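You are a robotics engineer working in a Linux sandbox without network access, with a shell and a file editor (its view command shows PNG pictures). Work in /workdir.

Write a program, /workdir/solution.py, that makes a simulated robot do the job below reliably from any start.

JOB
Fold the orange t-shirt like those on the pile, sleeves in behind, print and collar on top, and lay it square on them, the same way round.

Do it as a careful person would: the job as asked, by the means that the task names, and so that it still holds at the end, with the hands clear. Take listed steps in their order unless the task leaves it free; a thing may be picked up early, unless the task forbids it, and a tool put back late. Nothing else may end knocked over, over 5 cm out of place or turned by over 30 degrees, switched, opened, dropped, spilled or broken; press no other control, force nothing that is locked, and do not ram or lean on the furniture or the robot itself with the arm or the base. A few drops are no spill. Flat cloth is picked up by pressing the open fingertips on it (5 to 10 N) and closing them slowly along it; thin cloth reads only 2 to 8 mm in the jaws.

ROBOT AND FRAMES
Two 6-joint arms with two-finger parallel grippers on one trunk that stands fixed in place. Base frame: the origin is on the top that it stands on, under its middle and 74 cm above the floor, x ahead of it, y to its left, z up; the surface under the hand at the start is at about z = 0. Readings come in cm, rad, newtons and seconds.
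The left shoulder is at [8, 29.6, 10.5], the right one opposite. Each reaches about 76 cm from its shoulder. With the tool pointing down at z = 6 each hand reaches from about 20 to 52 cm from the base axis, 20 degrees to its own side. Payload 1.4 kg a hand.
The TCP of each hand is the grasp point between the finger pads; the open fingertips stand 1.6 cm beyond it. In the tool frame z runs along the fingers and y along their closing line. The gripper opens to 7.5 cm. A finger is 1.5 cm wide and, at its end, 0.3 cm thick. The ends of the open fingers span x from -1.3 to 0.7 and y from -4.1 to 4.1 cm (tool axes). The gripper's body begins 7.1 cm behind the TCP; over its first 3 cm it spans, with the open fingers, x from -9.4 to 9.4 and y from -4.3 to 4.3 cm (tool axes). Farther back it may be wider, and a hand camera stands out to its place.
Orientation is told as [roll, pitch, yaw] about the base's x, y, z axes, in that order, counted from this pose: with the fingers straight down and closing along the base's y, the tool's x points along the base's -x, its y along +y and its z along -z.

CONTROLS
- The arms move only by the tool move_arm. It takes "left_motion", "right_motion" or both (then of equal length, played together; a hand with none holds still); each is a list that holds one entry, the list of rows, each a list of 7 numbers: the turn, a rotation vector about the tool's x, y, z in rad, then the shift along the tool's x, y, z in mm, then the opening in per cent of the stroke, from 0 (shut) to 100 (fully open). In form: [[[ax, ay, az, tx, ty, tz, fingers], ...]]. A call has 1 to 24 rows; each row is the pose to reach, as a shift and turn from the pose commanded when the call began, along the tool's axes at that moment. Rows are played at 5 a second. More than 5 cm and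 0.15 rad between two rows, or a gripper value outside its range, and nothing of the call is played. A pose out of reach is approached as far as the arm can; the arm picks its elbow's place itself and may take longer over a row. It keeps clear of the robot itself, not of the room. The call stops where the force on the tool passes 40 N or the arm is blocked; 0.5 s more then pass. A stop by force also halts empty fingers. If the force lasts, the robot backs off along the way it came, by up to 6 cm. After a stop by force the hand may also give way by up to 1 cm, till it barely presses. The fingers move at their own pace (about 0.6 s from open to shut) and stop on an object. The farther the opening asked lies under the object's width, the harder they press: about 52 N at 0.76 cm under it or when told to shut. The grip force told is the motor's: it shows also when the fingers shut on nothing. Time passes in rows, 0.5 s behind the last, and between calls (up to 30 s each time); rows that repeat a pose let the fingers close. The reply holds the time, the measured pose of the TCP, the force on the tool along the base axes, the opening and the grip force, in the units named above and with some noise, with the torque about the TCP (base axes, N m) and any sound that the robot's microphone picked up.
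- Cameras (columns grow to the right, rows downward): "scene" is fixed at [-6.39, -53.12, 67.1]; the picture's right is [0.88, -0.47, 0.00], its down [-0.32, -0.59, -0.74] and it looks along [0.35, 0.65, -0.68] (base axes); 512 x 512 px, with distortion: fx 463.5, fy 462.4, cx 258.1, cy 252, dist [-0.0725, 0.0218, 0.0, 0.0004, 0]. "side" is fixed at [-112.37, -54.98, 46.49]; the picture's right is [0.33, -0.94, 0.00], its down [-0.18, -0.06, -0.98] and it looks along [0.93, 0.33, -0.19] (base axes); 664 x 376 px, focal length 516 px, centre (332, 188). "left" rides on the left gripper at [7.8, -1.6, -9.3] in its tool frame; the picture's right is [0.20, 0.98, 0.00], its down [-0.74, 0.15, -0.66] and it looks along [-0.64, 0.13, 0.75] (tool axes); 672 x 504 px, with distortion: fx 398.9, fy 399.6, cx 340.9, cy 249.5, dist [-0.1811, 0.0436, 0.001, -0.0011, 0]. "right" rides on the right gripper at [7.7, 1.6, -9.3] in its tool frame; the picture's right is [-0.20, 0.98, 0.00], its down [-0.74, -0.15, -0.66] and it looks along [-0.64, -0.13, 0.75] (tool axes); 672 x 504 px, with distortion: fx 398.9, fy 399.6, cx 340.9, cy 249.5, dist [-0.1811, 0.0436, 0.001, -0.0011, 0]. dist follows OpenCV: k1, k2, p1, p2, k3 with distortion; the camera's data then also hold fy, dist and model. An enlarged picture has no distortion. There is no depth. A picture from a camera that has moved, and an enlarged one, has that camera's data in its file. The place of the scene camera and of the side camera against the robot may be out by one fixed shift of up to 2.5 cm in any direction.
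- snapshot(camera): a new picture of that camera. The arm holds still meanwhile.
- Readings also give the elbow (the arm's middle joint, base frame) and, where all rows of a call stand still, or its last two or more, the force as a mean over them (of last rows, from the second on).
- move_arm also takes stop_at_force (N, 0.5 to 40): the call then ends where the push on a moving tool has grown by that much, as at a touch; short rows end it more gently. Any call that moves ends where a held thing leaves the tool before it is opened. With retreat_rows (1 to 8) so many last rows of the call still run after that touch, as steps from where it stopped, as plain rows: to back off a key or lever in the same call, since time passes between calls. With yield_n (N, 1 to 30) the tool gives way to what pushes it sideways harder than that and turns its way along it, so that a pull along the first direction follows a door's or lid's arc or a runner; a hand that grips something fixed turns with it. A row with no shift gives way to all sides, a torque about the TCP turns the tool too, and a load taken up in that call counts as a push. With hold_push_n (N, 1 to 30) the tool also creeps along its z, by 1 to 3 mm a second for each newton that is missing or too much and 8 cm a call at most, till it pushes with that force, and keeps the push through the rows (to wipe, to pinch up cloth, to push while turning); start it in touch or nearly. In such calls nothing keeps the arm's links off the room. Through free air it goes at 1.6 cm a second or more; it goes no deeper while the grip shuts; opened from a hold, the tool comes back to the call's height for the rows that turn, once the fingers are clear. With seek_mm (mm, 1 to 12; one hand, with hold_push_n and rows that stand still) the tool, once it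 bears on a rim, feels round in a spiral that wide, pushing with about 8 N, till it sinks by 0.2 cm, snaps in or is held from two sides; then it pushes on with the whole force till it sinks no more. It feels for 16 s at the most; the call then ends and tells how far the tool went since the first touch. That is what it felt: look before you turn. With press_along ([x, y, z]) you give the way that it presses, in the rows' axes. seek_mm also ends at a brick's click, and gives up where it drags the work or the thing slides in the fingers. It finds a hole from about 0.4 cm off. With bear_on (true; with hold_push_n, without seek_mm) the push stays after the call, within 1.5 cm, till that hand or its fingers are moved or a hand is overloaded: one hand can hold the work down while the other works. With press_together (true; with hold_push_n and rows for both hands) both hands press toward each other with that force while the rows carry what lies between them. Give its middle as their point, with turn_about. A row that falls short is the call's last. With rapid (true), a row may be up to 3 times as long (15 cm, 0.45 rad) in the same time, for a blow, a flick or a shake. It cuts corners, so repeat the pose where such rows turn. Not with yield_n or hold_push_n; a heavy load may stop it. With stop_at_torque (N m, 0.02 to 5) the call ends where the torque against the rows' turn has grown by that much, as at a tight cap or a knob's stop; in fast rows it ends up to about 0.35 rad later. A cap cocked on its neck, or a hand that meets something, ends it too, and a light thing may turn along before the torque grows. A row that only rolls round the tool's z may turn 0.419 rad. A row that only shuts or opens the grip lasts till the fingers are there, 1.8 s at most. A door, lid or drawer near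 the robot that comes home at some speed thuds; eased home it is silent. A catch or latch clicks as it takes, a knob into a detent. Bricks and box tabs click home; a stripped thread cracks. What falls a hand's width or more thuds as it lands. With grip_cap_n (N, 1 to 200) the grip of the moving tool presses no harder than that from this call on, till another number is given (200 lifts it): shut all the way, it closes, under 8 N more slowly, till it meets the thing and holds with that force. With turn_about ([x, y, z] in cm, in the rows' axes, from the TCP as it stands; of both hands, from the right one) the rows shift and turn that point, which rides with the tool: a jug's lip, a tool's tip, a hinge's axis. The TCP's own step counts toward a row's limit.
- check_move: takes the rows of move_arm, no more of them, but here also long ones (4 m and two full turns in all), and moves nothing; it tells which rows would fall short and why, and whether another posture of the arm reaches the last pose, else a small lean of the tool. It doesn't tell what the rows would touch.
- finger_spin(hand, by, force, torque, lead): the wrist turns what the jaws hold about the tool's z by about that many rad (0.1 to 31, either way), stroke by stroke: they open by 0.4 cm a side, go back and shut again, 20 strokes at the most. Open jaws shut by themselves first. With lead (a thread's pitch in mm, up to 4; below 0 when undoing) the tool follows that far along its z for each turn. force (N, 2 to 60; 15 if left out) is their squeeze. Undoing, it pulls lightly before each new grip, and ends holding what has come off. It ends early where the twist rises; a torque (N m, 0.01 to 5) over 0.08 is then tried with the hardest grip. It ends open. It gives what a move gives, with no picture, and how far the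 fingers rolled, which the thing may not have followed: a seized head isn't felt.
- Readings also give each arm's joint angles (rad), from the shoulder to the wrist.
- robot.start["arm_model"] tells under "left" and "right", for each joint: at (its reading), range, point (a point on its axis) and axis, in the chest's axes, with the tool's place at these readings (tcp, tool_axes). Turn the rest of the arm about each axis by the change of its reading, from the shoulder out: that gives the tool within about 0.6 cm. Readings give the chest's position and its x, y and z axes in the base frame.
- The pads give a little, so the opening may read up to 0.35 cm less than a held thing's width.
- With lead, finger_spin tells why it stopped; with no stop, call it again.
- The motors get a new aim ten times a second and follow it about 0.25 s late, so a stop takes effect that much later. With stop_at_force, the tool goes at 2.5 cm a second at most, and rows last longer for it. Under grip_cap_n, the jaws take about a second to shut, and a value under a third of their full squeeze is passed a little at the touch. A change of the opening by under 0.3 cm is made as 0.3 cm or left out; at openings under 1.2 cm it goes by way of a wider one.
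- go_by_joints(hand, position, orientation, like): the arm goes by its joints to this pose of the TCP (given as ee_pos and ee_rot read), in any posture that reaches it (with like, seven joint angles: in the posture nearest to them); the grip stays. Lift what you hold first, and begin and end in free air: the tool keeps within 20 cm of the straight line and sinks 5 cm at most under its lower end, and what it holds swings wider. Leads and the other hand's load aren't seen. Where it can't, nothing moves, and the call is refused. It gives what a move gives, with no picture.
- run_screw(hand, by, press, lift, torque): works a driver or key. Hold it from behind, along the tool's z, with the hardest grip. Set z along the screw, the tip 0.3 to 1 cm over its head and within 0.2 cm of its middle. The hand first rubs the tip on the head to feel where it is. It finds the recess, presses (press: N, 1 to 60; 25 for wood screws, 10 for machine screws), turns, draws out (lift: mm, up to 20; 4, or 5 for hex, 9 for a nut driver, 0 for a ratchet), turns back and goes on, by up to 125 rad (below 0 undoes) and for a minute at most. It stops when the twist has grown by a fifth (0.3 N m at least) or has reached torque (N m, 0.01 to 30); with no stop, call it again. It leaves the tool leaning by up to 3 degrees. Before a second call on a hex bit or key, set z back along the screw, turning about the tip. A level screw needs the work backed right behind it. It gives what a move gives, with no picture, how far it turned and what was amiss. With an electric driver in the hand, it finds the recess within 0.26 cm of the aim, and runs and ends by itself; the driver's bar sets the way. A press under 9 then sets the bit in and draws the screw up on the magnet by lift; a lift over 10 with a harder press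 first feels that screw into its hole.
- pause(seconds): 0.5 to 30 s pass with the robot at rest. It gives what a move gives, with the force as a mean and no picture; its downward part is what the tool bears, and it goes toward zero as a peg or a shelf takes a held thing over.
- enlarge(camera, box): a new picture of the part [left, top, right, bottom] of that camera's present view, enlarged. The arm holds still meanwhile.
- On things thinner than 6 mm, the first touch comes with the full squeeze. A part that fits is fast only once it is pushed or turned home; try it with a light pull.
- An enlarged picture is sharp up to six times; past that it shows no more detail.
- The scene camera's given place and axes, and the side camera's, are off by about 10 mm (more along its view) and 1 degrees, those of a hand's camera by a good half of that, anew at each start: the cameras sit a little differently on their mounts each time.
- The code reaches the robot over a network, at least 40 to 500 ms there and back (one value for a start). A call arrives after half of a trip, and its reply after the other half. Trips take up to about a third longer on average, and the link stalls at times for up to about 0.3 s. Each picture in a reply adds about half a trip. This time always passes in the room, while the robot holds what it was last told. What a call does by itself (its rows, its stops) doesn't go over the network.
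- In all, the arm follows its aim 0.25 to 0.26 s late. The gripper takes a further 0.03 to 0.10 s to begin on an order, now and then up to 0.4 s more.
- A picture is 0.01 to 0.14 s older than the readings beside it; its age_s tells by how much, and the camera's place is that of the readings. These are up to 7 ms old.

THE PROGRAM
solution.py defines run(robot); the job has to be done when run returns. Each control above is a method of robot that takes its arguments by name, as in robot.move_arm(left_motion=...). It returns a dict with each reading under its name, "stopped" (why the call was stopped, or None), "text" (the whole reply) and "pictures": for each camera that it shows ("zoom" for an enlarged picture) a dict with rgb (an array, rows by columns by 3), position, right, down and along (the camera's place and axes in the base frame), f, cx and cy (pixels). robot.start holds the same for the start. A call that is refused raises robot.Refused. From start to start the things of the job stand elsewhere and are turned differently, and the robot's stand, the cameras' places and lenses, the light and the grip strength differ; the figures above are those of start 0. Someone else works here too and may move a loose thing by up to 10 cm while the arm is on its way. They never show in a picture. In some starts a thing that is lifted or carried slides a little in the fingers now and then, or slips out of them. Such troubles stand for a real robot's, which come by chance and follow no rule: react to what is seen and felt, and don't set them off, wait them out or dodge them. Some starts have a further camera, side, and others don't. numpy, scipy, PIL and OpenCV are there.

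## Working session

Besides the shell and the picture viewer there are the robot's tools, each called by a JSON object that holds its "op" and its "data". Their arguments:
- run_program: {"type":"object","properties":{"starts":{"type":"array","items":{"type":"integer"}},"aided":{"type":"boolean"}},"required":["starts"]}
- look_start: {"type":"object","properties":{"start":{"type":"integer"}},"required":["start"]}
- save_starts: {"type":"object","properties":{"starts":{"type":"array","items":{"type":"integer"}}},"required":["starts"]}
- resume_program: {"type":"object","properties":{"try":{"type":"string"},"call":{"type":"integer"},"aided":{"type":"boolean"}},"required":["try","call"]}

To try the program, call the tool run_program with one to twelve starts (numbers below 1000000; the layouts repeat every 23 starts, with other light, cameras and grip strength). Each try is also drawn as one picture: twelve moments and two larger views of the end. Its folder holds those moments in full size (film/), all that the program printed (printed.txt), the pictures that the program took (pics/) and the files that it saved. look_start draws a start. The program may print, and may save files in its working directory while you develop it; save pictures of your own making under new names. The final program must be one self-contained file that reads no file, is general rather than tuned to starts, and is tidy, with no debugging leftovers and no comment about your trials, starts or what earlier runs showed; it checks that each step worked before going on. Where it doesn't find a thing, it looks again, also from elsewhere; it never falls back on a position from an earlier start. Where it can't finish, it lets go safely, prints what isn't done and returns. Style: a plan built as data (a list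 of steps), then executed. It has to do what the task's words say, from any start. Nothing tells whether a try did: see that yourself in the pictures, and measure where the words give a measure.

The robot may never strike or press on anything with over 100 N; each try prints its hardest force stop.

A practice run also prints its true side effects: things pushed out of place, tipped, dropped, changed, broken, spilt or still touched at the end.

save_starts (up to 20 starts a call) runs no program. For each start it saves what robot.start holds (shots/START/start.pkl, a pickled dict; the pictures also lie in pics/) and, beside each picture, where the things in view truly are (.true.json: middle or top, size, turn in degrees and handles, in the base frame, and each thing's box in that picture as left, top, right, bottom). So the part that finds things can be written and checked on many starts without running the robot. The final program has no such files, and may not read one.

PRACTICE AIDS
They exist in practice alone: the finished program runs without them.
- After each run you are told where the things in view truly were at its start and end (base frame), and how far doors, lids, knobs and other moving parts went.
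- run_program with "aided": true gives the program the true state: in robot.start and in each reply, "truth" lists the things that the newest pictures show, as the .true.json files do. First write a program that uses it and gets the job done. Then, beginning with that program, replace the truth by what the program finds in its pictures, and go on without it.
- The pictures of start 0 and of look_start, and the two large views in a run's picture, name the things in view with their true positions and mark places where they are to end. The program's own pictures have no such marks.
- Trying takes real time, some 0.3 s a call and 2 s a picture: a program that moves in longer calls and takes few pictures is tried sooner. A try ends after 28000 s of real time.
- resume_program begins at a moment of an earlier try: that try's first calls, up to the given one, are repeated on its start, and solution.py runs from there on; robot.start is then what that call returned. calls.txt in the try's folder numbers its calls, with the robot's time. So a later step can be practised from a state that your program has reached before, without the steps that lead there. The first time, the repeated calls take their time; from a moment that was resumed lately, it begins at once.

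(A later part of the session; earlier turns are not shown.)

```bash
cd /workdir && cat src/p5_eyes.py src/p6_shape.py
```

```text
def cloth_map(views, grid, height, pile=None):
    """How surely each cell is cloth (0 to 1), leaving out a pile, and which cells any of the views shows."""
    cloth, seen = np.zeros((2,) + grid.points.shape[:2])
    for view in views:
        weight = view.steepness(grid) * (view.from_above(shrunk(view.clear, 2), grid, height) > 0.99)
        share = view.from_above(view.cloth, grid, height)
        if pile:
            passing = grid.points + (view.place[:2] - grid.points) * (pile.top - height) / (view.place[2] - height)
            beside = pile.distance(grid.points) > 1.2
            weight, share = weight * ~(beside & (share > 0.5) & (pile.distance(passing) < 1.2)), share * beside
        cloth += weight * share
        seen += weight
    return cloth / np.maximum(seen, 1e-9), seen > 0.03


def fit_rectangle(points, about):
    """The middle, the bearing (near a given one), and the width and length of a rectangle full of points."""
    angles = about + np.radians(np.arange(-45, 45, 0.5))
    axes = heading(np.stack([angles - np.pi / 2, angles], 1))
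    low, high = np.percentile(axes @ points[::1 + len(points) // 4000].T, [2, 98], axis=-1)
    best = (high - low).prod(1).argmin()
    return (low + high)[best] / 2 @ axes[best], angles[best], (high - low)[best] / 0.96


class Pile:
    """The folded shirts: their middle, the bearing of their collars, their size and height."""

    def __init__(self, centre, collar, size, top):
        self.centre, self.collar, self.size, self.top = centre, collar, size, top
        self.axes = heading(np.array([collar - np.pi / 2, collar]))

    def distance(self, points):
        beyond = np.abs((points - self.centre) @ self.axes.T) - self.size / 2
        return np.linalg.norm(np.maximum(beyond, 0), axis=-1) + np.minimum(beyond.max(-1), 0)


def find_pile(views, grid, top=4.0, other=None):
    """The rectangle of cloth that bears the round print, with the lettering at its folded end."""
    cloth, seen = cloth_map(views, grid, top - 1.0, other)
    solid = ndimage.binary_fill_holes(shrunk(grown(cloth > 0.5, 1.5 / grid.cell), 1.5 / grid.cell))
    for core in blobs(shrunk(solid, 6 / grid.cell), 20 / grid.cell ** 2):
        mask = solid & grown(core, 8 / grid.cell)
        centre, angle, size = fit_rectangle(grid.points[mask], 0.0)
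        prints = blobs(shrunk(mask, 0.8 / grid.cell) & seen & (cloth < 0.5), 0.5 / grid.cell ** 2)
        if (mask.sum() * grid.cell ** 2 < 0.88 * size.prod() or len(prints) < 2
                or prints[0].sum() * grid.cell ** 2 < 25 or seen[grown(mask, 1 / grid.cell) & ~mask].mean() < 0.85):
            continue
        turns = angle + np.arange(4) * np.pi / 2
        quarter = (heading(turns) @ (grid.points[np.any(prints[1:], 0)].mean(0) - centre)).argmin()
        return Pile(centre, wrap(turns[quarter]), size if quarter % 2 else size[::-1],
                    print_height(views, grid.points[prints[0]].mean(0), top))
    return None


def print_height(views, middle, guess):
    """The height at which the views agree best on the print around a point."""
    grid, heights, scores = Grid(middle, 6, 0.3), guess + np.arange(-3, 6, 0.2), []
    views = [view for view in views if view.from_above(view.clear, grid, guess).mean() > 0.97]
    if len(views) < 2 or np.ptp([unit(view.place - at_height(middle, guess)) for view in views], axis=0).max() < 0.25:
        return guess
    for height in heights:
        scores.append(np.var([view.from_above(view.cloth, grid, height) for view in views], axis=0).mean())
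    return heights[np.argmin(scores)]


class Outline:
    """The loose shirt as seen from above."""

    def __init__(self, views, grid, pile, height=0.4):
        self.views, self.grid, self.height = views, grid, height
        cloth, seen = cloth_map(views, grid, height, pile)
        nearest = ndimage.distance_transform_edt(~seen, return_indices=True)
        cloth = (cloth[tuple(nearest[1])] > 0.5) & (nearest[0] * grid.cell < 6)
        parts = blobs(ndimage.binary_fill_holes(grown(shrunk(cloth, 1), 1)), 150 / grid.cell ** 2)
        if not parts:
            raise Failure("the shirt is not to be seen")
        self.mask = parts[0]
        self.print = self.mask & seen & ~cloth
        self.print_area = self.print.sum() * grid.cell ** 2
        self.area, self.centre = self.mask.sum() * grid.cell ** 2, grid.points[self.mask].mean(0)
        self.depth = grid.cell * (ndimage.distance_transform_edt(self.mask)
                                  - ndimage.distance_transform_edt(~self.mask))
        self.outward = -unit(np.stack(np.gradient(ndimage.gaussian_filter(self.depth, 0.6 / grid.cell)), -1) + 1e-9)
        rim = max(cv2.findContours(self.mask.astype(np.uint8), cv2.RETR_EXTERNAL, cv2.CHAIN_APPROX_NONE)[0], key=len)
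        self.rim = grid.points[rim[:, 0, 1], rim[:, 0, 0]]
        self.unseen = self.rim[~shrunk(seen, 2)[rim[:, 0, 1], rim[:, 0, 0]]]

    def nearest(self, point):
        return self.rim[np.linalg.norm(self.rim - point, axis=1).argmin()]

    def tip(self, near, way):
        """The point of the rim near a place that stands out farthest in a direction."""
        return self.rim[((self.rim - near) @ unit(way) - 0.06 * ((self.rim - near) ** 2).sum(1)).argmax()]

    def inward(self, point, radius=5.0):
        """The way from a point of the rim into the cloth."""
        points = self.grid.points[self.mask]
        distance = np.linalg.norm(points - point, axis=1)
        return unit(points[distance < distance.min() + radius].mean(0) - point)

    def emblem(self):
        """The middle of the round print on folded cloth, if it shows."""
        parts = blobs(shrunk(self.print, 1.0 / self.grid.cell), 12 / self.grid.cell ** 2)
        if not parts:
            return None
        middle = self.grid.points[parts[0]].mean(0)
        grid = Grid(middle, 8.0, 0.2)
        cloth, _ = cloth_map(self.views, grid, print_height(self.views, middle, self.height + 1.5))
        white = ndimage.gaussian_filter((1 - cloth) * (self.grid.read(self.depth, grid.points) > 1.0), 2.0 / grid.cell)
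        return grid.points[white > 0.9 * white.max()].mean(0)

    def corners(self):
        """The places where the rim stands out, as (angle by which it turns there, point), the sharpest first."""
        tips, corners = self.rim[(self.rim @ heading(np.radians(np.arange(0, 360, 3))).T).argmax(0)], []
        while len(tips):
            near = np.linalg.norm(tips[:, None] - tips, axis=-1) < 4.0
            group = near[near.sum(1).argmax()]
            corners.append((np.radians(3) * group.sum(), self.nearest(tips[group].mean(0))))
            tips = tips[~group]
        return corners

    def rectangle(self, like):
        """The placement and the size of the rectangle that the cloth fills, turned about like another."""
        centre, angle, size = fit_rectangle(self.grid.points[self.mask], like.collar)
        return Placement(centre - size[1] / 2 * heading(angle), angle, like.sense), size


def ring(centre, radius):
    around = heading(np.arange(12) * np.pi / 6)
    return centre + radius * np.concatenate([around, 0.5 * around[::2]])


class Eyes:
    """Points the hands' cameras and takes pictures."""

    def __init__(self, robot, arms):
        self.robot, self.arms = robot, arms
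        self.mount, self.stations = {}, {}
        self.mount_error = dict.fromkeys(HANDS, np.zeros(6))
        for hand in HANDS:
            view = View(robot.start["pictures"][hand], hand, None)
            position, axes = arms.read_pose(hand)
            self.mount[hand] = axes.T @ (view.place - position), axes.T @ view.frame
            joints = arms.random.uniform([-2.45, -0.7, 0.6, 0.0, -1.2, -1.95], [2.45, 1.0, 2.4, 1.44, 1.2, 1.95], (90000, 6))
            place, frame = self.camera_at(hand, joints)
            good = (SIDE[hand] * joints[:, 0] > -1.45) & (frame[:, 2, 2] < -0.6) & (pose_of(hand, joints)[0][:, 2] > 15)
            self.stations[hand] = joints[good], place[good], frame[good]

    def camera_at(self, hand, joints):
        position, axes = pose_of(hand, joints)
        error = self.mount_error[hand]
        return (position + axes @ (self.mount[hand][0] + error[:3]),
                axes @ Rotation.from_rotvec(error[3:]).as_matrix() @ self.mount[hand][1])

    def take(self, cameras):
        """Views from cameras, once the arms have come to rest."""
        self.arms.reading = self.robot.pause(seconds=0.6)
        return [self.view_from(camera) for camera in cameras]

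    def view_from(self, camera):
        joints = {hand: self.arms.measured_joints(hand) for hand in HANDS}
        view = View(self.robot.snapshot(camera=camera)["pictures"][camera], camera, joints)
        if camera in HANDS:
            axes = view.frame @ self.mount[camera][1].T
            joints[camera] = (joints_for(camera, view.place - axes @ self.mount[camera][0], axes)[0]
                              + self.arms.misread[camera])
            view.place, view.frame = self.camera_at(camera, joints[camera])
        own = {hand: len(HAND_BALLS) if hand == camera else 0 for hand in HANDS}
        view.sort_pixels(np.concatenate([balls_of(hand, joints[hand])[own[hand]:] for hand in HANDS] + [TRUNK_BALLS[:, :3]]),
                         np.concatenate([RADII[own[hand]:] + 1.0 for hand in HANDS] + [TRUNK_BALLS[:, 3]]))
        return view

    def correct(self, errors, views):
        """Allow for the errors that were found, from now on and in views taken before."""
        for hand, error in errors.items():
            self.arms.misread[hand] = self.arms.misread[hand] + error[:6]
            self.arms.joints[hand] = self.arms.joints[hand] + error[:6]
            self.mount_error[hand] = self.mount_error[hand] + error[6:]
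            for view in views:
                view.joints[hand] = view.joints[hand] + error[:6]
                if view.camera == hand:
                    view.place, view.frame = self.camera_at(hand, view.joints[hand])

    def viewpoints(self, hand, points, distance, weights=None, other=None):
        """Joint angles from which a camera sees points steeply and past the robot, the best first.

        With them come their costs and the points that are hidden from each."""
        joints, place, frame = self.stations[hand]
        points = at_height(points, 0.0)
        weights = np.ones(len(points)) if weights is None else weights
        toward = np.average(points, 0, weights) - place
        ray = unit(toward)
        cost = (4.0 * (1 + ray[:, 2]) + 2.0 * (np.linalg.norm(toward, axis=1) / distance - 1) ** 2
                + 0.05 * np.linalg.norm((joints - self.arms.joints[hand]) * TRAVEL_WEIGHTS, axis=1)
                + 9.0 * ((ray * frame[:, :, 2]).sum(1) < 0.85))
        best = np.argsort(cost)[:1200]
        joints, place, frame, cost = joints[best], place[best], frame[best], cost[best]
        seen = (points - place[:, None]) @ frame
        seen = seen[..., :2] / np.maximum(seen[..., 2:], 1e-3)
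        balls = balls_of(hand, joints)
        hidden = (inside(gripper_outline(hand), seen) | (np.abs(seen) > [0.88, 0.62]).any(-1)
                  | shaded(place, points, balls[:, -8:], RADII[-8:])
                  | shaded(place, points, TRUNK_BALLS[:, :3], TRUNK_BALLS[:, 3] - 1.5))
        if other is not None:
            others = balls_of(OTHER[hand], other)
            hidden |= shaded(place, points, others, RADII)
            cost += (np.maximum(5.0 - gap(balls, RADII, others, RADII), 0)
                     + 3.0 * shaded(self.camera_at(OTHER[hand], other)[0], points, balls, RADII).mean(1))
        cost += 3.0 * np.average(hidden, 1, weights) + self.arms.room.crowding(balls, 10.0, 2.5)
        order = np.argsort(cost)
        return joints[order], cost[order], hidden[order]

    def visit(self, hand, joints, points):
        """Take a picture from joint angles, with the other arm out of the way."""
        parked = self.arms.parking(OTHER[hand], np.concatenate([balls_of(hand, joints), at_height(points, 15.0)]),
                                   np.concatenate([RADII, np.full(len(points), -4.0)]))
        self.arms.travel({hand: joints, OTHER[hand]: parked}, dict.fromkeys(HANDS, STROKE))
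        return self.take([hand])[0]

    def look_around(self, hand, points, count, distance=38.0, variety=2.0):
        """Pictures of the same points from postures that differ from each other."""
        joints, cost, _ = self.viewpoints(hand, points, distance)
        chosen = [joints[0]]
        while len(chosen) < count + 4:
            apart = np.linalg.norm((joints[:, None] - chosen) * [1, 1.5, 1.5, 1, 1.5, 0.8], axis=-1).min(1)
            chosen.append(joints[(cost - np.minimum(apart, variety) + 9 * (apart == 0)).argmin()])
        views, chosen, spare = [], chosen[:count], chosen[count:]
        while chosen:
            chosen.sort(key=lambda posture: -np.linalg.norm(posture - self.arms.joints[hand]))
            try:
                views.append(self.visit(hand, chosen.pop(), points))
            except Failure:
                if not spare:
                    raise
                chosen.append(spare.pop(0))
        return views

    def overlook(self, points):
        """Pictures from both hands that show points between them."""
        def plan(hand, chance):
            joints, cost, hidden = self.viewpoints(hand, points, 50.0)
            apart = np.linalg.norm(balls_of(hand, joints)[..., :2] - ARM_BASE[OTHER[hand]], axis=-1).min(1)
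            first = (cost - 0.03 * apart + chance * self.arms.random.random(len(cost))).argmin()
            second, more, _ = self.viewpoints(OTHER[hand], points, 50.0, 0.15 + hidden[first], joints[first])
            return cost[first] + more[0], {hand: joints[first], OTHER[hand]: second[0]}

        for chance in (0.0, 3.0, 10.0):
            with contextlib.suppress(Failure):
                self.arms.travel(min((plan(hand, chance) for hand in HANDS), key=lambda plan: plan[0])[1],
                                 dict.fromkeys(HANDS, STROKE))
                return self.take(HANDS)
        raise Failure("the cameras cannot be brought over the table")

    def outline(self, expected, height=0.4):
        """Look at the shirt, expected around some points, till all its rim has been seen."""
        views = []
        for _ in range(3):
            views += self.overlook(expected[::1 + len(expected) // 40])
            shirt = Outline(views, Grid((28, 0), 58, 0.25), self.arms.room.pile, height)
            if len(shirt.unseen) < 12:
                break
            expected = shirt.unseen[::len(shirt.unseen) // 10]
            expected = np.concatenate([expected + step for step in 3.0 * heading(np.arange(3) * 2.1)])
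        return shirt


def shaded(place, points, balls, radii):
    """Which points lie behind balls, seen from a place; either may come as many at once."""
    rays, toward = unit(points - place[..., None, :]), balls - place[..., None, :]
    reach = np.sqrt(np.maximum((toward ** 2).sum(-1) - (radii + 1.5) ** 2, 1.0))
    return (rays @ np.swapaxes(toward, -1, -2) > reach[..., None, :]).any(-1)


def nearest_hand(point):
    return min(HANDS, key=lambda hand: np.linalg.norm(point - ARM_BASE[hand]))


def survey(arms, eyes):
    """Find the wall, the table's edges, the errors of the readings, the pile and the shirt."""
    room, grid = arms.room, Grid((15, -5), 75, 0.5)

    def measure_room(margin):
        walls, room.edges = find_table(views)
        room.walls = [(normal, offset - margin) for normal, offset in walls]

    def cloth_patches():
        cloth = cloth_map(views, grid, 3.0)[0] > 0.5
        return [grid.points[part] for part in blobs(cloth & (room.clearance(grid.points) > 0), 40 / grid.cell ** 2)]

    views = eyes.take(("scene",) + HANDS)
    for roll in (-0.6, 0.6):
        arms.play({hand: [np.array([arms.joints[hand][0], -0.35, 1.6, 1.4, 0.0, roll])] for hand in HANDS})
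        views += eyes.take(HANDS)
    measure_room(4.0)
    views += eyes.overlook(ring(np.array([20.0, 0.0]), 26.0))
    measure_room(4.0)
    patches = cloth_patches()
    if not patches:
        raise Failure("there is no shirt on the table")
    middle = min((patch.mean(0) for patch in patches), key=lambda point: np.linalg.norm(point - [15, 0]))
    for distance in (38.0, 44.0, 33.0):
        sample = [view for hand in HANDS for view in eyes.look_around(hand, ring(middle, 12.0), 7, distance)]
        errors, misfit = find_errors(sample)
        if misfit < 4.0:
            break
    else:
        raise Failure("the cameras' pictures do not agree")
    views = views[1:] + sample
    eyes.correct(errors, views)
    spots = [middle + [20, 0]] + [base + 30 * way for base in ARM_BASE.values() for way in heading(np.arange(8) * np.pi / 4)]
    while not room.pile:
        measure_room(0.0)
        cloth, seen = cloth_map(views, grid, 3.0)
        wanted = (room.clearance(grid.points) > 3) * (~seen + 3.0 * (cloth > 0.5) * (np.linalg.norm(grid.points - middle, axis=-1) > 18))
        spots.sort(key=lambda spot: wanted[np.linalg.norm(grid.points - spot, axis=-1) < 18].sum())
        if not spots:
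            raise Failure("there is no pile of folded shirts")
        spot = spots.pop()
        near = np.linalg.norm(grid.points - spot, axis=-1) < 25
        spot = np.average(grid.points[near], 0, wanted[near] + 1e-6)
        views += eyes.look_around(nearest_hand(spot), ring(spot, 18.0), 2, 46.0)
        room.pile = find_pile(views, grid)
    measure_room(0.0)
    return middle


# ---------------------------------------------------------------- the shirt's shape
# Points of the shirt are given as (out from its middle line, up from its hem).

HEM_CORNER, ARMPIT, CUFF_END, SLEEVE_END, NECK = np.array(
    [[16.5, 0.0], [16.5, 28.3], [20.6, 27.2], [26.6, 36.0], [5.5, 47.0]])
HALF_PATTERN = np.array([[0.0, 0.0], HEM_CORNER, ARMPIT, CUFF_END, SLEEVE_END, [15.5, 42.6], NECK, [0.0, 46.2]])
LENGTH = NECK[1]


def mirrored(points):
    return np.array(points, float) * [-1, 1]


def box(width, low, high):
    """Points all over a rectangle that lies along the middle line."""
    return np.array([[out, up] for out in np.linspace(-width / 2, width / 2, 2 + int(width / 9))
                     for up in np.linspace(low, high, 2 + int((high - low) / 4))])


def along_edges(corners):
    """Points a cm apart along an open polygon, and its outward normals there."""
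    points, normals = [], []
    for start, end in zip(corners, corners[1:]):
        count = round(np.linalg.norm(end - start))
        points += [start + (end - start) * (step + 0.5) / count for step in range(count)]
        normals += [unit(end - start)[::-1] * [1, -1]] * count
    return np.array(points), np.array(normals)


PATTERN, PATTERN_NORMALS = (np.concatenate([half, half[::-1] * [-1, 1]]) for half in along_edges(HALF_PATTERN))


class Placement:
    """Where the shirt's own axes lie on the table; `sense` tells on which side "out" is."""

    def __init__(self, origin, collar, sense):
        self.origin, self.collar, self.sense = np.asarray(origin, float), collar, sense
        self.axes = np.stack([heading(collar - sense * np.pi / 2), heading(collar)], -2)

    def on_table(self, points):
        points = np.asarray(points, float)
        return (self.origin[..., None, :] if points.ndim > 1 else self.origin) + points @ self.axes

    def on_shirt(self, points):
        return (points[..., :2] - self.origin) @ self.axes.T


def agreement(shirt, placement, chosen, tolerance):
    """How well the chosen points of the pattern lie on the shirt's rim: up to 1, and under 0 off the cloth."""
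    grid = shirt.grid
    cells = np.clip(np.rint((placement.on_table(PATTERN[chosen]) - grid.corner) / grid.cell), 0, len(shirt.depth) - 1)
    cells = tuple(np.moveaxis(cells.astype(int), -1, 0))
    facing = (shirt.outward[cells] * (PATTERN_NORMALS[chosen] @ placement.axes)).sum(-1)
    depth = shirt.depth[cells]
    return np.exp(-0.5 * (depth / tolerance) ** 2) * np.maximum(facing, 0) ** 3 - np.clip(-0.4 - depth / 5, 0, 1)


def fit_pattern(shirt, weights, tolerance=1.3):
    """The placements in which the weighted part of the pattern fits the rim, as (score, placement)."""
    chosen = weights > 0
    pivot, random = np.average(PATTERN, 0, weights), np.random.default_rng(0)

    def placed(poses):
        turned = Placement(np.zeros(2), poses[..., 2], poses[..., 3]).on_table(pivot)
        return Placement(poses[..., :2] - turned, poses[..., 2], poses[..., 3])

    def score(poses, tolerance):
        return agreement(shirt, placed(poses), chosen, tolerance) @ weights[chosen] / weights.sum()

    rim = shirt.rim[::int(1.3 / shirt.grid.cell)]
    poses = np.concatenate([np.c_[rim + Placement((0, 0), collar, sense).on_table(pivot - anchor),
                                  np.tile([collar, sense], (len(rim), 1))]
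                            for anchor in (HEM_CORNER, ARMPIT) for sense in (1, -1)
                            for collar in np.radians(np.arange(-180, 180, 6))])
    poses, fits = poses[np.argsort(-score(poses, 2.0))[:400]], []
    while len(poses) and len(fits) < 6:
        best = poses[0]
        poses = poses[(np.linalg.norm(poses[:, :2] - best[:2], axis=1) + 20 * np.abs(wrap(poses[:, 2] - best[2])) > 8)
                      | (poses[:, 3] != best[3])]
        for spread in np.geomspace(1.2, 0.08, 9):
            tries = best + spread * random.normal(size=(100, 4)) * [1, 1, 0.06, 0] * (np.arange(100) > 0)[:, None]
            best = tries[score(tries, tolerance).argmax()]
        fits.append((score(best, tolerance), placed(best)))
    return sorted(fits, key=lambda fit: -fit[0])


CORNERS = np.array([[-0.5, 0.0], [0.5, 0.0], [0.5, 1.0], [-0.5, 1.0]])
FREE_WEIGHTS = 1.0 * (PATTERN[:, 0] > -7.5)
HEMLESS_WEIGHTS = FREE_WEIGHTS * (PATTERN[:, 1] > 1.0)
SLEEVELESS_WEIGHTS = FREE_WEIGHTS * (PATTERN[:, 0] < 16.6) * np.where(PATTERN[:, 1] > 30.0, 1.5, 1.0)


def side_ends(shirt, side):
    """The hem corner and the sleeve's end of the side at positive "out"."""
    return [shirt.tip(side.on_table(corner), way @ side.axes)
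            for corner, way in ((HEM_CORNER, [1.0, -1.0]), (SLEEVE_END, [1.0, 0.2]))]


def open_sides(shirt):
    """The placements whose side at positive "out" lies open from the hem to the neck, as (score, placement)."""
    fits = [(score - 0.02 * max(np.linalg.norm(side.on_shirt(side_ends(shirt, side)[0]) - HEM_CORNER) - 3.0, 0), side)
            for weights in (HEMLESS_WEIGHTS, SLEEVELESS_WEIGHTS) for score, side in fit_pattern(shirt, weights)[:3]]
    sides = []
    for score, side in sorted(fits, key=lambda fit: -fit[0]):
        if score > 0.58 and all(side.sense != other.sense and abs(wrap(side.collar - other.collar)) < 0.6 for _, other in sides):
            sides.append((score, side))
    return sides


class Form:
    """A stage of the folding as it was measured: its axes, its size and the points to take it by."""

    def __init__(self, shape, size, handles):
        self.shape, self.size, self.handles = shape, size, handles


def as_half_open(shirt, width):
    """The shirt if it lies flat on its face with one side folded in; its size is the fold's "out" at both ends."""
    score, side = fit_pattern(shirt, FREE_WEIGHTS)[0]
    shape = Placement(side.origin, side.collar, -side.sense)
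    out, up = shape.on_shirt(shirt.rim).T
    on_fold = (out > 3) & (up > 4) & (up < 39)
    if score < 0.66 or on_fold.sum() < 20 or shirt.print_area > 2.5:
        return None
    line = np.polyfit(up[on_fold], out[on_fold], 1)
    folds = np.polyval(line, [HEM_CORNER[1], SLEEVE_END[1]])
    if np.abs(out - np.polyval(line, up))[on_fold].max() > 1.5 or np.abs(folds - width / 2).max() > 2.2:
        return None
    return Form(shape, folds, side_ends(shirt, side))


def as_rectangle(shirt, like, size, tolerance):
    """The placement and the size of the shirt if it is a rectangle of about some size."""
    shape, seen = shirt.rectangle(like)
    beyond = np.abs(shape.on_shirt(shirt.rim) - [0, seen[1] / 2]) - seen / 2
    if (np.abs(seen - size) > tolerance).any() or shirt.area < 0.88 * seen.prod() or beyond.max() > 2.2:
        return None, None
    return shape, seen


def as_strip(shirt, like, width):
    """The shirt if both its sides are folded in, to be taken by its shoulders."""
    shape, size = as_rectangle(shirt, like, [width, LENGTH - 0.7], [2.5, 2.5])
    if not shape or shirt.print_area > 6.0:
        return None
    return Form(shape, size, [shirt.nearest(shape.on_table([sign * (size[0] / 2 + 0.5), size[1] - 1.2])) for sign in (-1, 1)])


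def as_packet(shirt, like, size):
    """The shirt if it is folded up with its print on top, to be taken at both sides near its collar."""
    shape, size = as_rectangle(shirt, like, size, [2.5, 2.8])
    emblem = shirt.emblem()
    if not shape or emblem is None or (np.abs(shape.on_shirt(emblem) - [0, 0.3 * size[1]]) > [2.5, 4.0]).any():
        return None
    return Form(shape, size, [shirt.nearest(shape.on_table([sign * (size[0] / 2 + 1.0), size[1] - 4.3])) for sign in (1, -1)])


def as_stacked(stack, pile, packet, emblem):
    """The packet, known by its size and its emblem's place, if the outline of the pile shows it lying there.

    Its handles are its corners."""
    seen, rim = stack.emblem(), stack.rim[::4]
    if seen is None:
        return None

    def misfits(pose):
        top = Pile(pose[:2], pose[2], packet, pile.top)
        return np.r_[np.minimum(top.distance(rim), pile.distance(rim)) * 0.25,
                     pose[:2] + emblem @ top.axes - seen, 4.0 * (pose[2] - pile.collar)]

    fit = optimize.least_squares(misfits, [*(seen - emblem @ pile.axes), pile.collar], loss="soft_l1", f_scale=0.4)
    if np.abs(fit.fun[:-3]).max() > 0.25 * 3.5 or np.linalg.norm(fit.fun[-3:-1]) > 3.0:
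        return None
    shape = Placement(fit.x[:2] - packet[1] / 2 * heading(fit.x[2]), fit.x[2], -1)
    return Form(shape, packet, shape.on_table(CORNERS * packet))
```

```bash
cd /workdir && cat src/dev2.py src/x3.py build.sh sheet.py seq.py st.py; python3 seq.py 037
```

```text
# ---- development only
import os, pickle, time, traceback, re, sys
np.set_printoptions(precision=1, suppress=True, linewidth=200)
class Spy:
    def __init__(s, robot):
        s.r = robot; s.start = robot.start; s.Refused = robot.Refused; s.n = -1; s.t0 = time.time(); s.f = open("dev.txt", "w", buffering=1); s.g = open("brief.txt", "w", buffering=1); s.tag = ""
        s.truth = None; s.piles = []; s.t = 0; s.keep("start", {}, robot.start); s.looks = 0; s.begin = s.t
    def keep(s, name, k, r):
        r2 = dict(r); r2["pictures"] = {c: {**p, "rgb": None} for c, p in (r.get("pictures") or {}).items()}
        for c, p in (r.get("pictures") or {}).items():
            if name in ("start", "snapshot", "enlarge"): r2["pictures"][c]["png"] = cv2.imencode(".png", np.ascontiguousarray(p["rgb"]), [cv2.IMWRITE_PNG_COMPRESSION, 1])[1]
        if "arms" in vars(s): r2["state"] = {n: dict(getattr(s.arms, n)) for n in ("command", "joints", "lead", "bias", "opening")}
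        with open("log.pkl", "ab") as f: pickle.dump((name, k, r2, s.tag), f)
        s.n += 1; s.t = r.get("t", s.t)
        if name == "pause": s.pause_at = s.n
        T = r.get("truth") or []
        for t in T:
            if "neck" in t: s.truth = t
        if [t for t in T if "yaw" in t]: s.piles = [t for t in T if "yaw" in t]
    def say(s, *a): print(*a, file=s.f); print(*a, file=s.g)
    def __getattr__(s, name):
        def call(**k):
            r = getattr(s.r, name)(**k); s.keep(name, k, r)
            f = lambda v: "(%.1f,%.1f,%.1f)" % tuple(v)
            line = f"#{s.n} {s.tag} {name[:4]} real={time.time()-s.t0:.0f}"
            if "t" in r: line += f" t={r['t']:.1f}"
            for h in HANDS:
                if h + "_motion" in k:
                    s.arms.reading = r; m = s.arms.measured(h)[0]; e = m - s.arms.pose(h)[0]
                    line += f" {h[0].upper()}{len(k[h+'_motion'][0])}{f(m)} e{f(e)} F{f(r[h+'_force'])} w{r[h+'_width']}"
            odd = [l for l in r["text"].split("\n") if "out of reach" in l or "sound" in l or "heard" in l]
            if odd or r["stopped"]: s.say(line, r["stopped"] or "", *odd)
            else: print(line, file=s.f)
            return r
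        return call
def draw(shirt, name, marks=(), lines=(), text=""):
    g = Grid(shirt.centre, *((20, 0.1) if shirt.height > 1 else (36, 0.18))); acc = 0; ws = 1e-12; height = shirt.height + 0.5
    for v in shirt.views:
        w = (v.steepness(g) ** 6 * (v.from_above(v.clear, g, height) > 0.99))[..., None]; acc = acc + w * v.from_above(v.rgb, g, height); ws = ws + w
    im = np.ascontiguousarray((acc / ws)[::-1, ::-1, ::-1].astype(np.uint8)); n = len(im) - 1
    px = lambda p: (n - ((np.asarray(p)[..., :2] - g.corner) / g.cell)[..., ::-1]).round().astype(np.int32)
    for p in px(shirt.rim[::6]): cv2.circle(im, tuple(map(int, p)), 0, (0, 255, 255), -1)
    for l in lines: cv2.polylines(im, [px(l)], True, (255, 255, 0), 1)
    for t, p in marks: cv2.circle(im, tuple(map(int, px(p))), 2, (255, 0, 0), -1); cv2.putText(im, t, tuple(map(int, px(p) + 3)), 0, 0.5, (255, 0, 0), 1 + t.isupper())
    cv2.putText(im, text, (3, n - 6), 0, 0.6, (0, 255, 0), 2)
    cv2.imwrite(name, im)
class Enough(Exception): pass
LIMIT, REAL, BASE, SNAP = 9999, 3000, None, True
KEEP = ("free_place", "last_held", "form", "shape", "width", "places", "packet", "untangled", "laid", "height", "balked", "hands", "side_on_top")
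_run, _Job, _possible, _holds, _pinch, _release = run, Job, possible, holds, pinch, release
def picture(job, marks=(), text=""):
    r = SPY; t = r.truth; p = job.room.pile
    draw(job.shirt, "top%02d.png" % (r.looks - 1), list(marks) + (list(zip("hhssn", t["own_corners"] + [t["neck"]])) if t else []),
         [square_on(p, p.size).on_table(CORNERS * p.size)] + ([job.form.handles] if job.packet and len(job.form.handles) == 4 else []), text)
class Job(_Job):
    def __init__(s, robot):
        global JOB
        JOB = s; now = robot.start
        if BASE: old = pickle.load(open("/workdir/runs/%s/state%02d.pkl" % BASE, "rb")); robot.start = old["start"]
        super().__init__(robot); robot.arms = s.arms
        if BASE:
            s.old = old; s.arms.reading = now; vars(s.arms).update(old["arms"]); s.eyes.mount_error = old["mount"]
            s.room.walls, s.room.edges = old["walls"]; s.room.pile = Pile(*old["pile"]); vars(s).update(thaw(old["job"]))
    def explore(s):
        SPY.tag = "survey"
        if BASE:
            views = [View.__new__(View) for _ in s.old["views"]]
            for v, o in zip(views, s.old["views"]): vars(v).update(o)
            h = s.old["height"]; p = s.room.pile; SPY.looks = 1
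            s.shirt = Outline(views, Grid(p.centre, 32, 0.25), None, h) if h > p.top else Outline(views, Grid((28, 0), 58, 0.25), p, h)
            return
        super().explore(); room = s.room
        SPY.say("SURVEY", [(round(np.degrees(bearing(n))), float(o)) for n, o in room.walls + room.edges], *["%s %.0f %s %d %d" % (h[1], c, p.origin, np.degrees(p.collar), p.sense) for c, p, h in {q[2]: q for q in s.places[::-1]}.values()])
    def look(s, expected):
        r = SPY; r.tag = "look%d" % r.looks; super().look(expected); r.tag = "work"; t = r.truth; p = s.room.pile; o = s.shirt
        r.say("LOOK %d @%d t=%.0f real=%.0f cpu=%.0f area %.0f print %.0f views %d" % (r.looks, r.pause_at, r.t, time.time() - r.t0, time.process_time(), o.area, o.print_area, len(o.views)))
        if p is not getattr(s, "told", None):
            s.told = p; r.say("   pile", p.centre, "%.1f" % (np.degrees(p.collar) - 90), p.size, "%.1f" % p.top, "true", *[(q["centre"][:2], q["yaw"]) for q in r.piles])
        if s.packet and t and r.piles:
            q = r.piles[0]; ax = heading(np.radians(q["yaw"] + np.array([0, 90]))); L = lambda v: (np.array(v)[..., :2] - q["centre"][:2]) @ ax.T
            r.say("   TRUE corners", *L(t["corners"]), "neck", L(t["neck"]), "top", t["top_z"], "piles", *[(q["centre"][:2], q["yaw"]) for q in r.piles])
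        start = dict(r.start); start["pictures"] = {c: {**q, "rgb": None} for c, q in start["pictures"].items()}
        pickle.dump({"start": start, "arms": {n: getattr(s.arms, n) for n in ("command", "joints", "lead", "bias", "opening", "misread")}, "mount": s.eyes.mount_error, "walls": (s.room.walls, s.room.edges),
                     "pile": (p.centre, p.collar, p.size, p.top), "job": freeze({k: getattr(s, k) for k in KEEP}), "height": o.height, "truth": t, "piles": r.piles, "call": r.pause_at,
                     "views": [{k: x for k, x in vars(v).items() if k not in ("green", "warmth")} for v in o.views]}, open("state%02d.pkl" % r.looks, "wb"))
        pickle.dump(dict(mask=np.packbits(o.mask), pr=np.packbits(o.print), truth=t, piles=r.piles, shape=o.mask.shape), open("mask%02d.pkl" % r.looks, "wb"))
        r.looks += 1; picture(s)
    def attempt(s, proposals):
        if SPY.t - SPY.begin > LIMIT or time.time() - SPY.t0 > REAL: raise Enough()
        s.misses = 0; made = super().attempt(proposals)
        if not made: SPY.say("   NO MOVE after", s.misses)
        return made
def freeze(x):
    if isinstance(x, Placement): return ("P", x.origin, x.collar, x.sense)
    if isinstance(x, Form): return ("F", freeze(x.shape), x.size, x.handles)
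    if isinstance(x, dict): return {k: freeze(v) for k, v in x.items()}
    return type(x)(freeze(v) for v in x) if isinstance(x, (list, tuple)) else x
def thaw(x):
    if isinstance(x, tuple) and isinstance(x[0], str) and x[0] in "PF": return (Placement if x[0] == "P" else Form)(*thaw(x[1:]))
    if isinstance(x, dict): return {k: thaw(v) for k, v in x.items()}
    return type(x)(thaw(v) for v in x) if isinstance(x, (list, tuple)) else x
class Named(list): pass
def named(f):
    def g(*a, **k):
        o = Named(f(*a, **k)); o.name = f.__name__ + "/" + sys._getframe(1).f_code.co_name
        o.info = " ".join("%s %d %d" % (x.origin, np.degrees(x.collar), x.sense) if isinstance(x, Placement) else str(x) for x in a if isinstance(x, (Placement, tuple, float))); return o
    return g
for _n in "lay_out side_fold half_fold drag delivery".split(): globals()[_n] = named(globals()[_n])
def possible(room, options):
    m = _possible(room, options)
    if not m or sys._getframe(1).f_code.co_name != "attempt": JOB.misses = getattr(JOB, "misses", 0) + 1; return m
    SPY.say("  >", options.name, options.info, "cost %.1f after %d" % (m.cost, JOB.misses), *[h[0].upper() + str(g.point) for h, g in m.grips.items()])
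    picture(JOB, [(h[0].upper(), g.point) for h, g in m.grips.items()], options.name); JOB.doing = options.name
    return m
def holds(job, step):
    ok = _holds(job, step)
    if ok: f = job.form; SPY.say("   ok", step.check.__name__, f.shape.origin, "%.0f" % np.degrees(f.shape.collar), f.size); picture(job, text=step.check.__name__)
    return ok
_open_sides = open_sides
def open_sides(shirt):
    r = _open_sides(shirt); t = SPY.truth
    if r: SPY.say("   sides", *["%.2f n%.0f" % (sc, np.linalg.norm(side.on_shirt(np.array(t["neck"])) - [0, 45.5]) if t else 0) for sc, side in r])
    return r
def snap(*cams):
    for c in cams:
        if SNAP: SPY.snapshot(camera=c)
def pinch(arms, move):
    _pinch(arms, move); SPY.say("   widths", *[arms.width(h) for h in move.grips])
    if JOB.doing[:4] in ("half", "deli") or JOB.packet: snap(*move.grips)
def release(arms, hands):
    if JOB.doing[:7] == "lay_out" and len(hands) == 2: SPY.say("   span %.1f" % np.linalg.norm(arms.pose("left")[0] - arms.pose("right")[0]))
    if JOB.doing[:4] in ("half", "deli"): snap(*hands)
    _release(arms, hands)
def run(robot):
    global SPY, print
    SPY = Spy(robot); _p = print
    def print(*a, **k):
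        if "file" in k: _p(*a, **k)
        else: SPY.say("  !!", *a)
    try: _run(SPY)
    except Enough: SPY.say("ENOUGH")
    except Exception: SPY.say(traceback.format_exc())

if int(time.time() * 1e5) % 2: UNTANGLING[1] = stretch
REAL = 2300
#!/bin/sh
cd /workdir; cat src/p[1-9a-c]_*.py > lib.py; cat lib.py "$@" > solution.py
# sheet.py RUN size cols starts(with optional :a-b)
import sys,glob,cv2,numpy as np
sz,cols=int(sys.argv[2]),int(sys.argv[3]); I=[]
for a in sys.argv[4:]:
    k,_,r=a.partition(':'); lo,_,hi=(r or '0-99').partition('-'); hi=hi or lo
    for f in sorted(glob.glob('runs/%s_start%s/top*.png'%(sys.argv[1],k))):
        n=int(f.split('top')[1][:-4])
        if int(lo)<=n<=int(hi): im=cv2.resize(cv2.imread(f),(sz,sz),interpolation=cv2.INTER_AREA); cv2.putText(im,'%s.%d'%(k,n),(2,12),0,0.45,(0,255,255),1); I.append(im)
while len(I)%cols: I.append(0*I[0])
cv2.imwrite('v/m.png',np.vstack([np.hstack(I[i:i+cols]) for i in range(0,len(I),cols)]))
import sys,glob,re
ab={'lay_out/string_out':'S','lay_out/stretch':'X','lay_out/lay_by_side':'T','drag/fetch':'fetch','drag/slide':'slide','side_fold/folds':'FOLD','half_fold/folds':'HALF','delivery/deliveries':'DELIVER','drag/square_up':'NUDGE'}
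for d in sorted(glob.glob('runs/%s_start*'%sys.argv[1]),key=lambda d:int(d.split('start')[1])):
    k=int(d.split('start')[1]); o='%d(L%d):'%(k,k%23); n=0
    for l in open(d+'/brief.txt'):
        w=l.split()
        if not w: continue
        if w[0]=='LOOK': n=int(w[1]); real=w[4]
        elif w[0]=='>': o+=' %d%s'%(n,ab.get(w[1],w[1].split('/')[0]))
        elif w[0]=='span': o+='%.0f'%float(w[1])
        elif w[0]=='sides': o+=' (%s%s)'%(w[1][2:],w[2])
        elif w[0]=='ok': o+=' ['+w[1][3:]+']'
        elif w[0]=='!!': o+=' !'+l.split(':')[-1].strip()[:22].replace(' ','_')
        elif w[0] in('NO','Traceback'): o+=' '+w[0]
    print(o,real)
from lib import *
import pickle,glob,re,os
np.set_printoptions(precision=1, suppress=True, linewidth=200)
def load(d,n):
    o=pickle.load(open('runs/%s/state%02d.pkl'%(d,n),'rb'))
    views=[View.__new__(View) for _ in o['views']]
    for v,x in zip(views,o['views']): vars(v).update(x)
    p=Pile(*o['pile']); h=o['height']
    s=Outline(views,Grid(p.centre,32,0.25),None,h) if h>p.top else Outline(views,Grid((28,0),58,0.25),p,h)
    return o,s
def from_mask(mask,pr,grid):
    s=Outline.__new__(Outline); s.grid=grid; s.mask=mask; s.print=pr; s.print_area=pr.sum()*grid.cell**2; s.height=0.4
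    s.area,s.centre=mask.sum()*grid.cell**2,grid.points[mask].mean(0)
    s.depth=grid.cell*(ndimage.distance_transform_edt(mask)-ndimage.distance_transform_edt(~mask))
    s.outward=-unit(np.stack(np.gradient(ndimage.gaussian_filter(s.depth,0.6/grid.cell)),-1)+1e-9)
    rim=max(cv2.findContours(mask.astype(np.uint8),cv2.RETR_EXTERNAL,cv2.CHAIN_APPROX_NONE)[0],key=len)
    s.rim=grid.points[rim[:,0,1],rim[:,0,0]]; return s
G=Grid((28,0),58,0.25)
def moves(d):
    out={}; n=None
    for l in open('runs/%s/brief.txt'%d):
        m=re.match(r'LOOK (\d+)',l)
        if m: n=int(m.group(1)); out[n]=dict(name='-',grips={},broke=False,line='')
        if l.startswith('  >'): out[n].update(name=l.split()[1],line=l,grips={h:np.array(list(map(float,p.split()))) for h,p in re.findall(r' ([LR])\[([^\]]*)\]',l)})
        if l.startswith('   PARAM'): out[n]['P']=eval(l[9:])
        if l.startswith('  !!') and n is not None: out[n]['broke']=True
    return out
def states(run):
    f='cache/st_%s.pkl'%run
    if not os.path.exists(f):
        R=[]
        for d in sorted([os.path.basename(d) for d in glob.glob('runs/%s_start*'%run)],key=lambda d:int(d.split('start')[1])):
            M=moves(d)
            for n in M:
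                if n and M[n-1]['broke'] and M[n]['broke']: continue
                if os.path.exists('runs/%s/mask%02d.pkl'%(d,n)):
                    o=pickle.load(open('runs/%s/mask%02d.pkl'%(d,n),'rb'))
                    if o['shape']==G.points.shape[:2]: R.append(dict(o,d=d,n=n,by=M.get(n-1),next=M[n]))
                    continue
                o,s=load(d,n)
                if s.grid.points.shape!=G.points.shape: continue
                R.append(dict(d=d,n=n,mask=np.packbits(s.mask),pr=np.packbits(s.print),truth=o['truth'],by=M.get(n-1),next=M[n]))
        pickle.dump(R,open(f,'wb'))
    return pickle.load(open(f,'rb'))
def outline(r):
    sh=G.points.shape[:2]; u=lambda m:np.unpackbits(m)[:sh[0]*sh[1]].reshape(sh).astype(bool)
    return from_mask(u(r['mask']),u(r['pr']),G)
def room_for(o):
    room=Room(); room.walls,room.edges=o['walls']; room.pile=Pile(*o['pile']); return room
def thaw(x):
    if isinstance(x, tuple) and isinstance(x[0], str) and x[0] in "PF": return (Placement if x[0] == "P" else Form)(*thaw(x[1:]))
    if isinstance(x, dict): return {k: thaw(v) for k, v in x.items()}
    return type(x)(thaw(v) for v in x) if isinstance(x, (list, tuple)) else x
def job_for(d,n):
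    o,s=load(d,n); job=Job.__new__(Job); job.room=room_for(o); job.shirt=s; job.random=np.random.default_rng(0); vars(job).update(thaw(o['job'])); job.o=o; return job
69(L0): 0S !a_pinch_took_no_cloth. 1S !there_is_no_clear_way_ 2S 2S 2S 2S 2S 3X53 (59n30) 4T48 5X54 6X56 (81n2) 7T45 (91n0) 8T45 [half_open] 9FOLD [strip] 10slide [strip] 11HALF !a_pinch_took_no_cloth. [strip] 12HALF [packet] 13slide 14X34 15S !there_is_no_clear_way_ 16S !there_is_no_clear_way_ 17S 17S 17S 17S 17S !there_is_no_clear_way_ 18S !there_is_no_clear_way_ 19S 19S 19S 19S 19S real=2353
70(L1): 0S 1S 2X51 3X53 (88n1) 4T46 (89n0) 5T45 (90n1) 6T44 [half_open] 7FOLD !a_pinch_took_no_cloth. [half_open] 8FOLD [strip] 9HALF [packet] 10slide 11X33 12S 13S 14X50 (91n2) 15T42 real=2383
72(L3): 0S 1X41 2X48 (66n2) 3X52 (64n2) 4T44 (62n1) 5T42 (87n1) 6T41 (86n1) 7T !a_pose_was_out_of_reac42 (65n44) 8T48 9X48 10X48 11X45 12X51 13X51 real=2368
73(L4): 0S 1X !a_pinch_took_no_cloth.38 2X42 3X52 4X53 (66n2) 5T49 (58n1) 6T47 (85n0) 7T !the_held_thing_left_th52 8X28 9X52 10X55 (87n2) 11T45 (92n1) 12T44 (91n1) 13T44 (88n1) 14T44 [half_open] 15FOLD [strip] real=2325
74(L5): 0S 1S 2X52 3X45 4X52 5X46 6X !a_pinch_took_no_cloth.44 7X52 8X48 9X47 10S 11S 12X52 13X !the_held_thing_left_th42 14X47 real=2381
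75(L6): 0S 1X40 (77n1) 2T37 (86n3) 3T40 [half_open] 4slide [half_open] 5slide [half_open] 6slide [half_open] 7slide [half_open] 8X53 9X46 10X47 11X48 12X48 13X !a_pinch_took_no_cloth.38 14X48 15S 16X46 real=2365
78(L9): 0S 1S 2X !a_pinch_took_no_cloth.46 3X52 4X53 (71n4) 5T !a_pinch_took_no_cloth.38 (70n5) 6T !there_is_no_clear_way_ (68n4) 7T 7T 7T 7T 7T 7T 7T 7fetch (73n4) 8T !a_pose_was_out_of_reac (73n5) 9T48 (80n2) 10T45 (86n1) 11T45 (90n1) 12T44 13X53 14X53 (83n2) 15T45 (88n1) 16T41 (82n1) 17T43 (88n3) 18T43 real=2306
79(L10): 0S 1S 2X51 (62n1) 3T44 (92n1) 4T45 [half_open] 5FOLD [strip] 6HALF [packet] 7DELIVER [stacked] 8NUDGE 9X !the_force_on_the_tool_32 10X !the_force_on_the_tool_33 11X 11X 11X 11X 11X 11X 11X46 12X51 13X52 14X52 15X37 real=2343
82(L13): 0S 1S 2X48 3X !a_pinch_took_no_cloth.51 4X54 (81n2) 5T43 (82n0) 6T46 (94n2) 7T45 [half_open] 8FOLD [strip] 9slide [strip] 10HALF !a_pinch_took_no_cloth. [strip] 11HALF 12X37 13X45 14X53 15X !the_held_thing_left_th46 16S real=2327
85(L16): 0S 1S 2X48 3X !a_pinch_took_no_cloth.40 4X50 5X54 (82n3) 6T46 (87n2) 7T46 (84n3) 8T44 (85n2) 9T !the_held_thing_left_th51 10X50 11X41 12X49 13X48 (73n2) 14T44 (81n3) 15T45 real=2312
91(L22): 0S !there_is_no_clear_way_ 1S !there_is_no_clear_way_ 2S 2S 2S !there_is_no_clear_way_ 3S 3S 3S !a_pose_was_out_of_reac 4S 4S 4S 4S 4S 4S 4S 5S !there_is_no_clear_way_ 6S !there_is_no_clear_way_ 7S 7S 7S 7S 7S !there_is_no_clear_way_ 8S 8S 8S 8S 8S 9X52 (68n3) 10T45 (77n2) 11T45 (85n2) 12T45 (91n2) 13T !the_held_thing_left_th52 14X40 15X50 (71n3) 16T50 (63n2) 17T44 18X52 19X52 (62n2) 20T44 real=2369
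278(L2): 0S 1X44 2X50 3X54 (70n1) 4T47 (89n1) 5T44 (89n1) 6T44 [half_open] 7FOLD [strip] 8HALF 9X34 10S !a_pinch_took_no_cloth. 11S 12X53 13X48 real=2350
```

```bash
cd /workdir && rm -f v/m.png && python3 sheet.py 037 300 6 78:9-13 78:16-19 85:6-10 85:15-16 91:10-14 73:12-14
```

```text
(no output)
```

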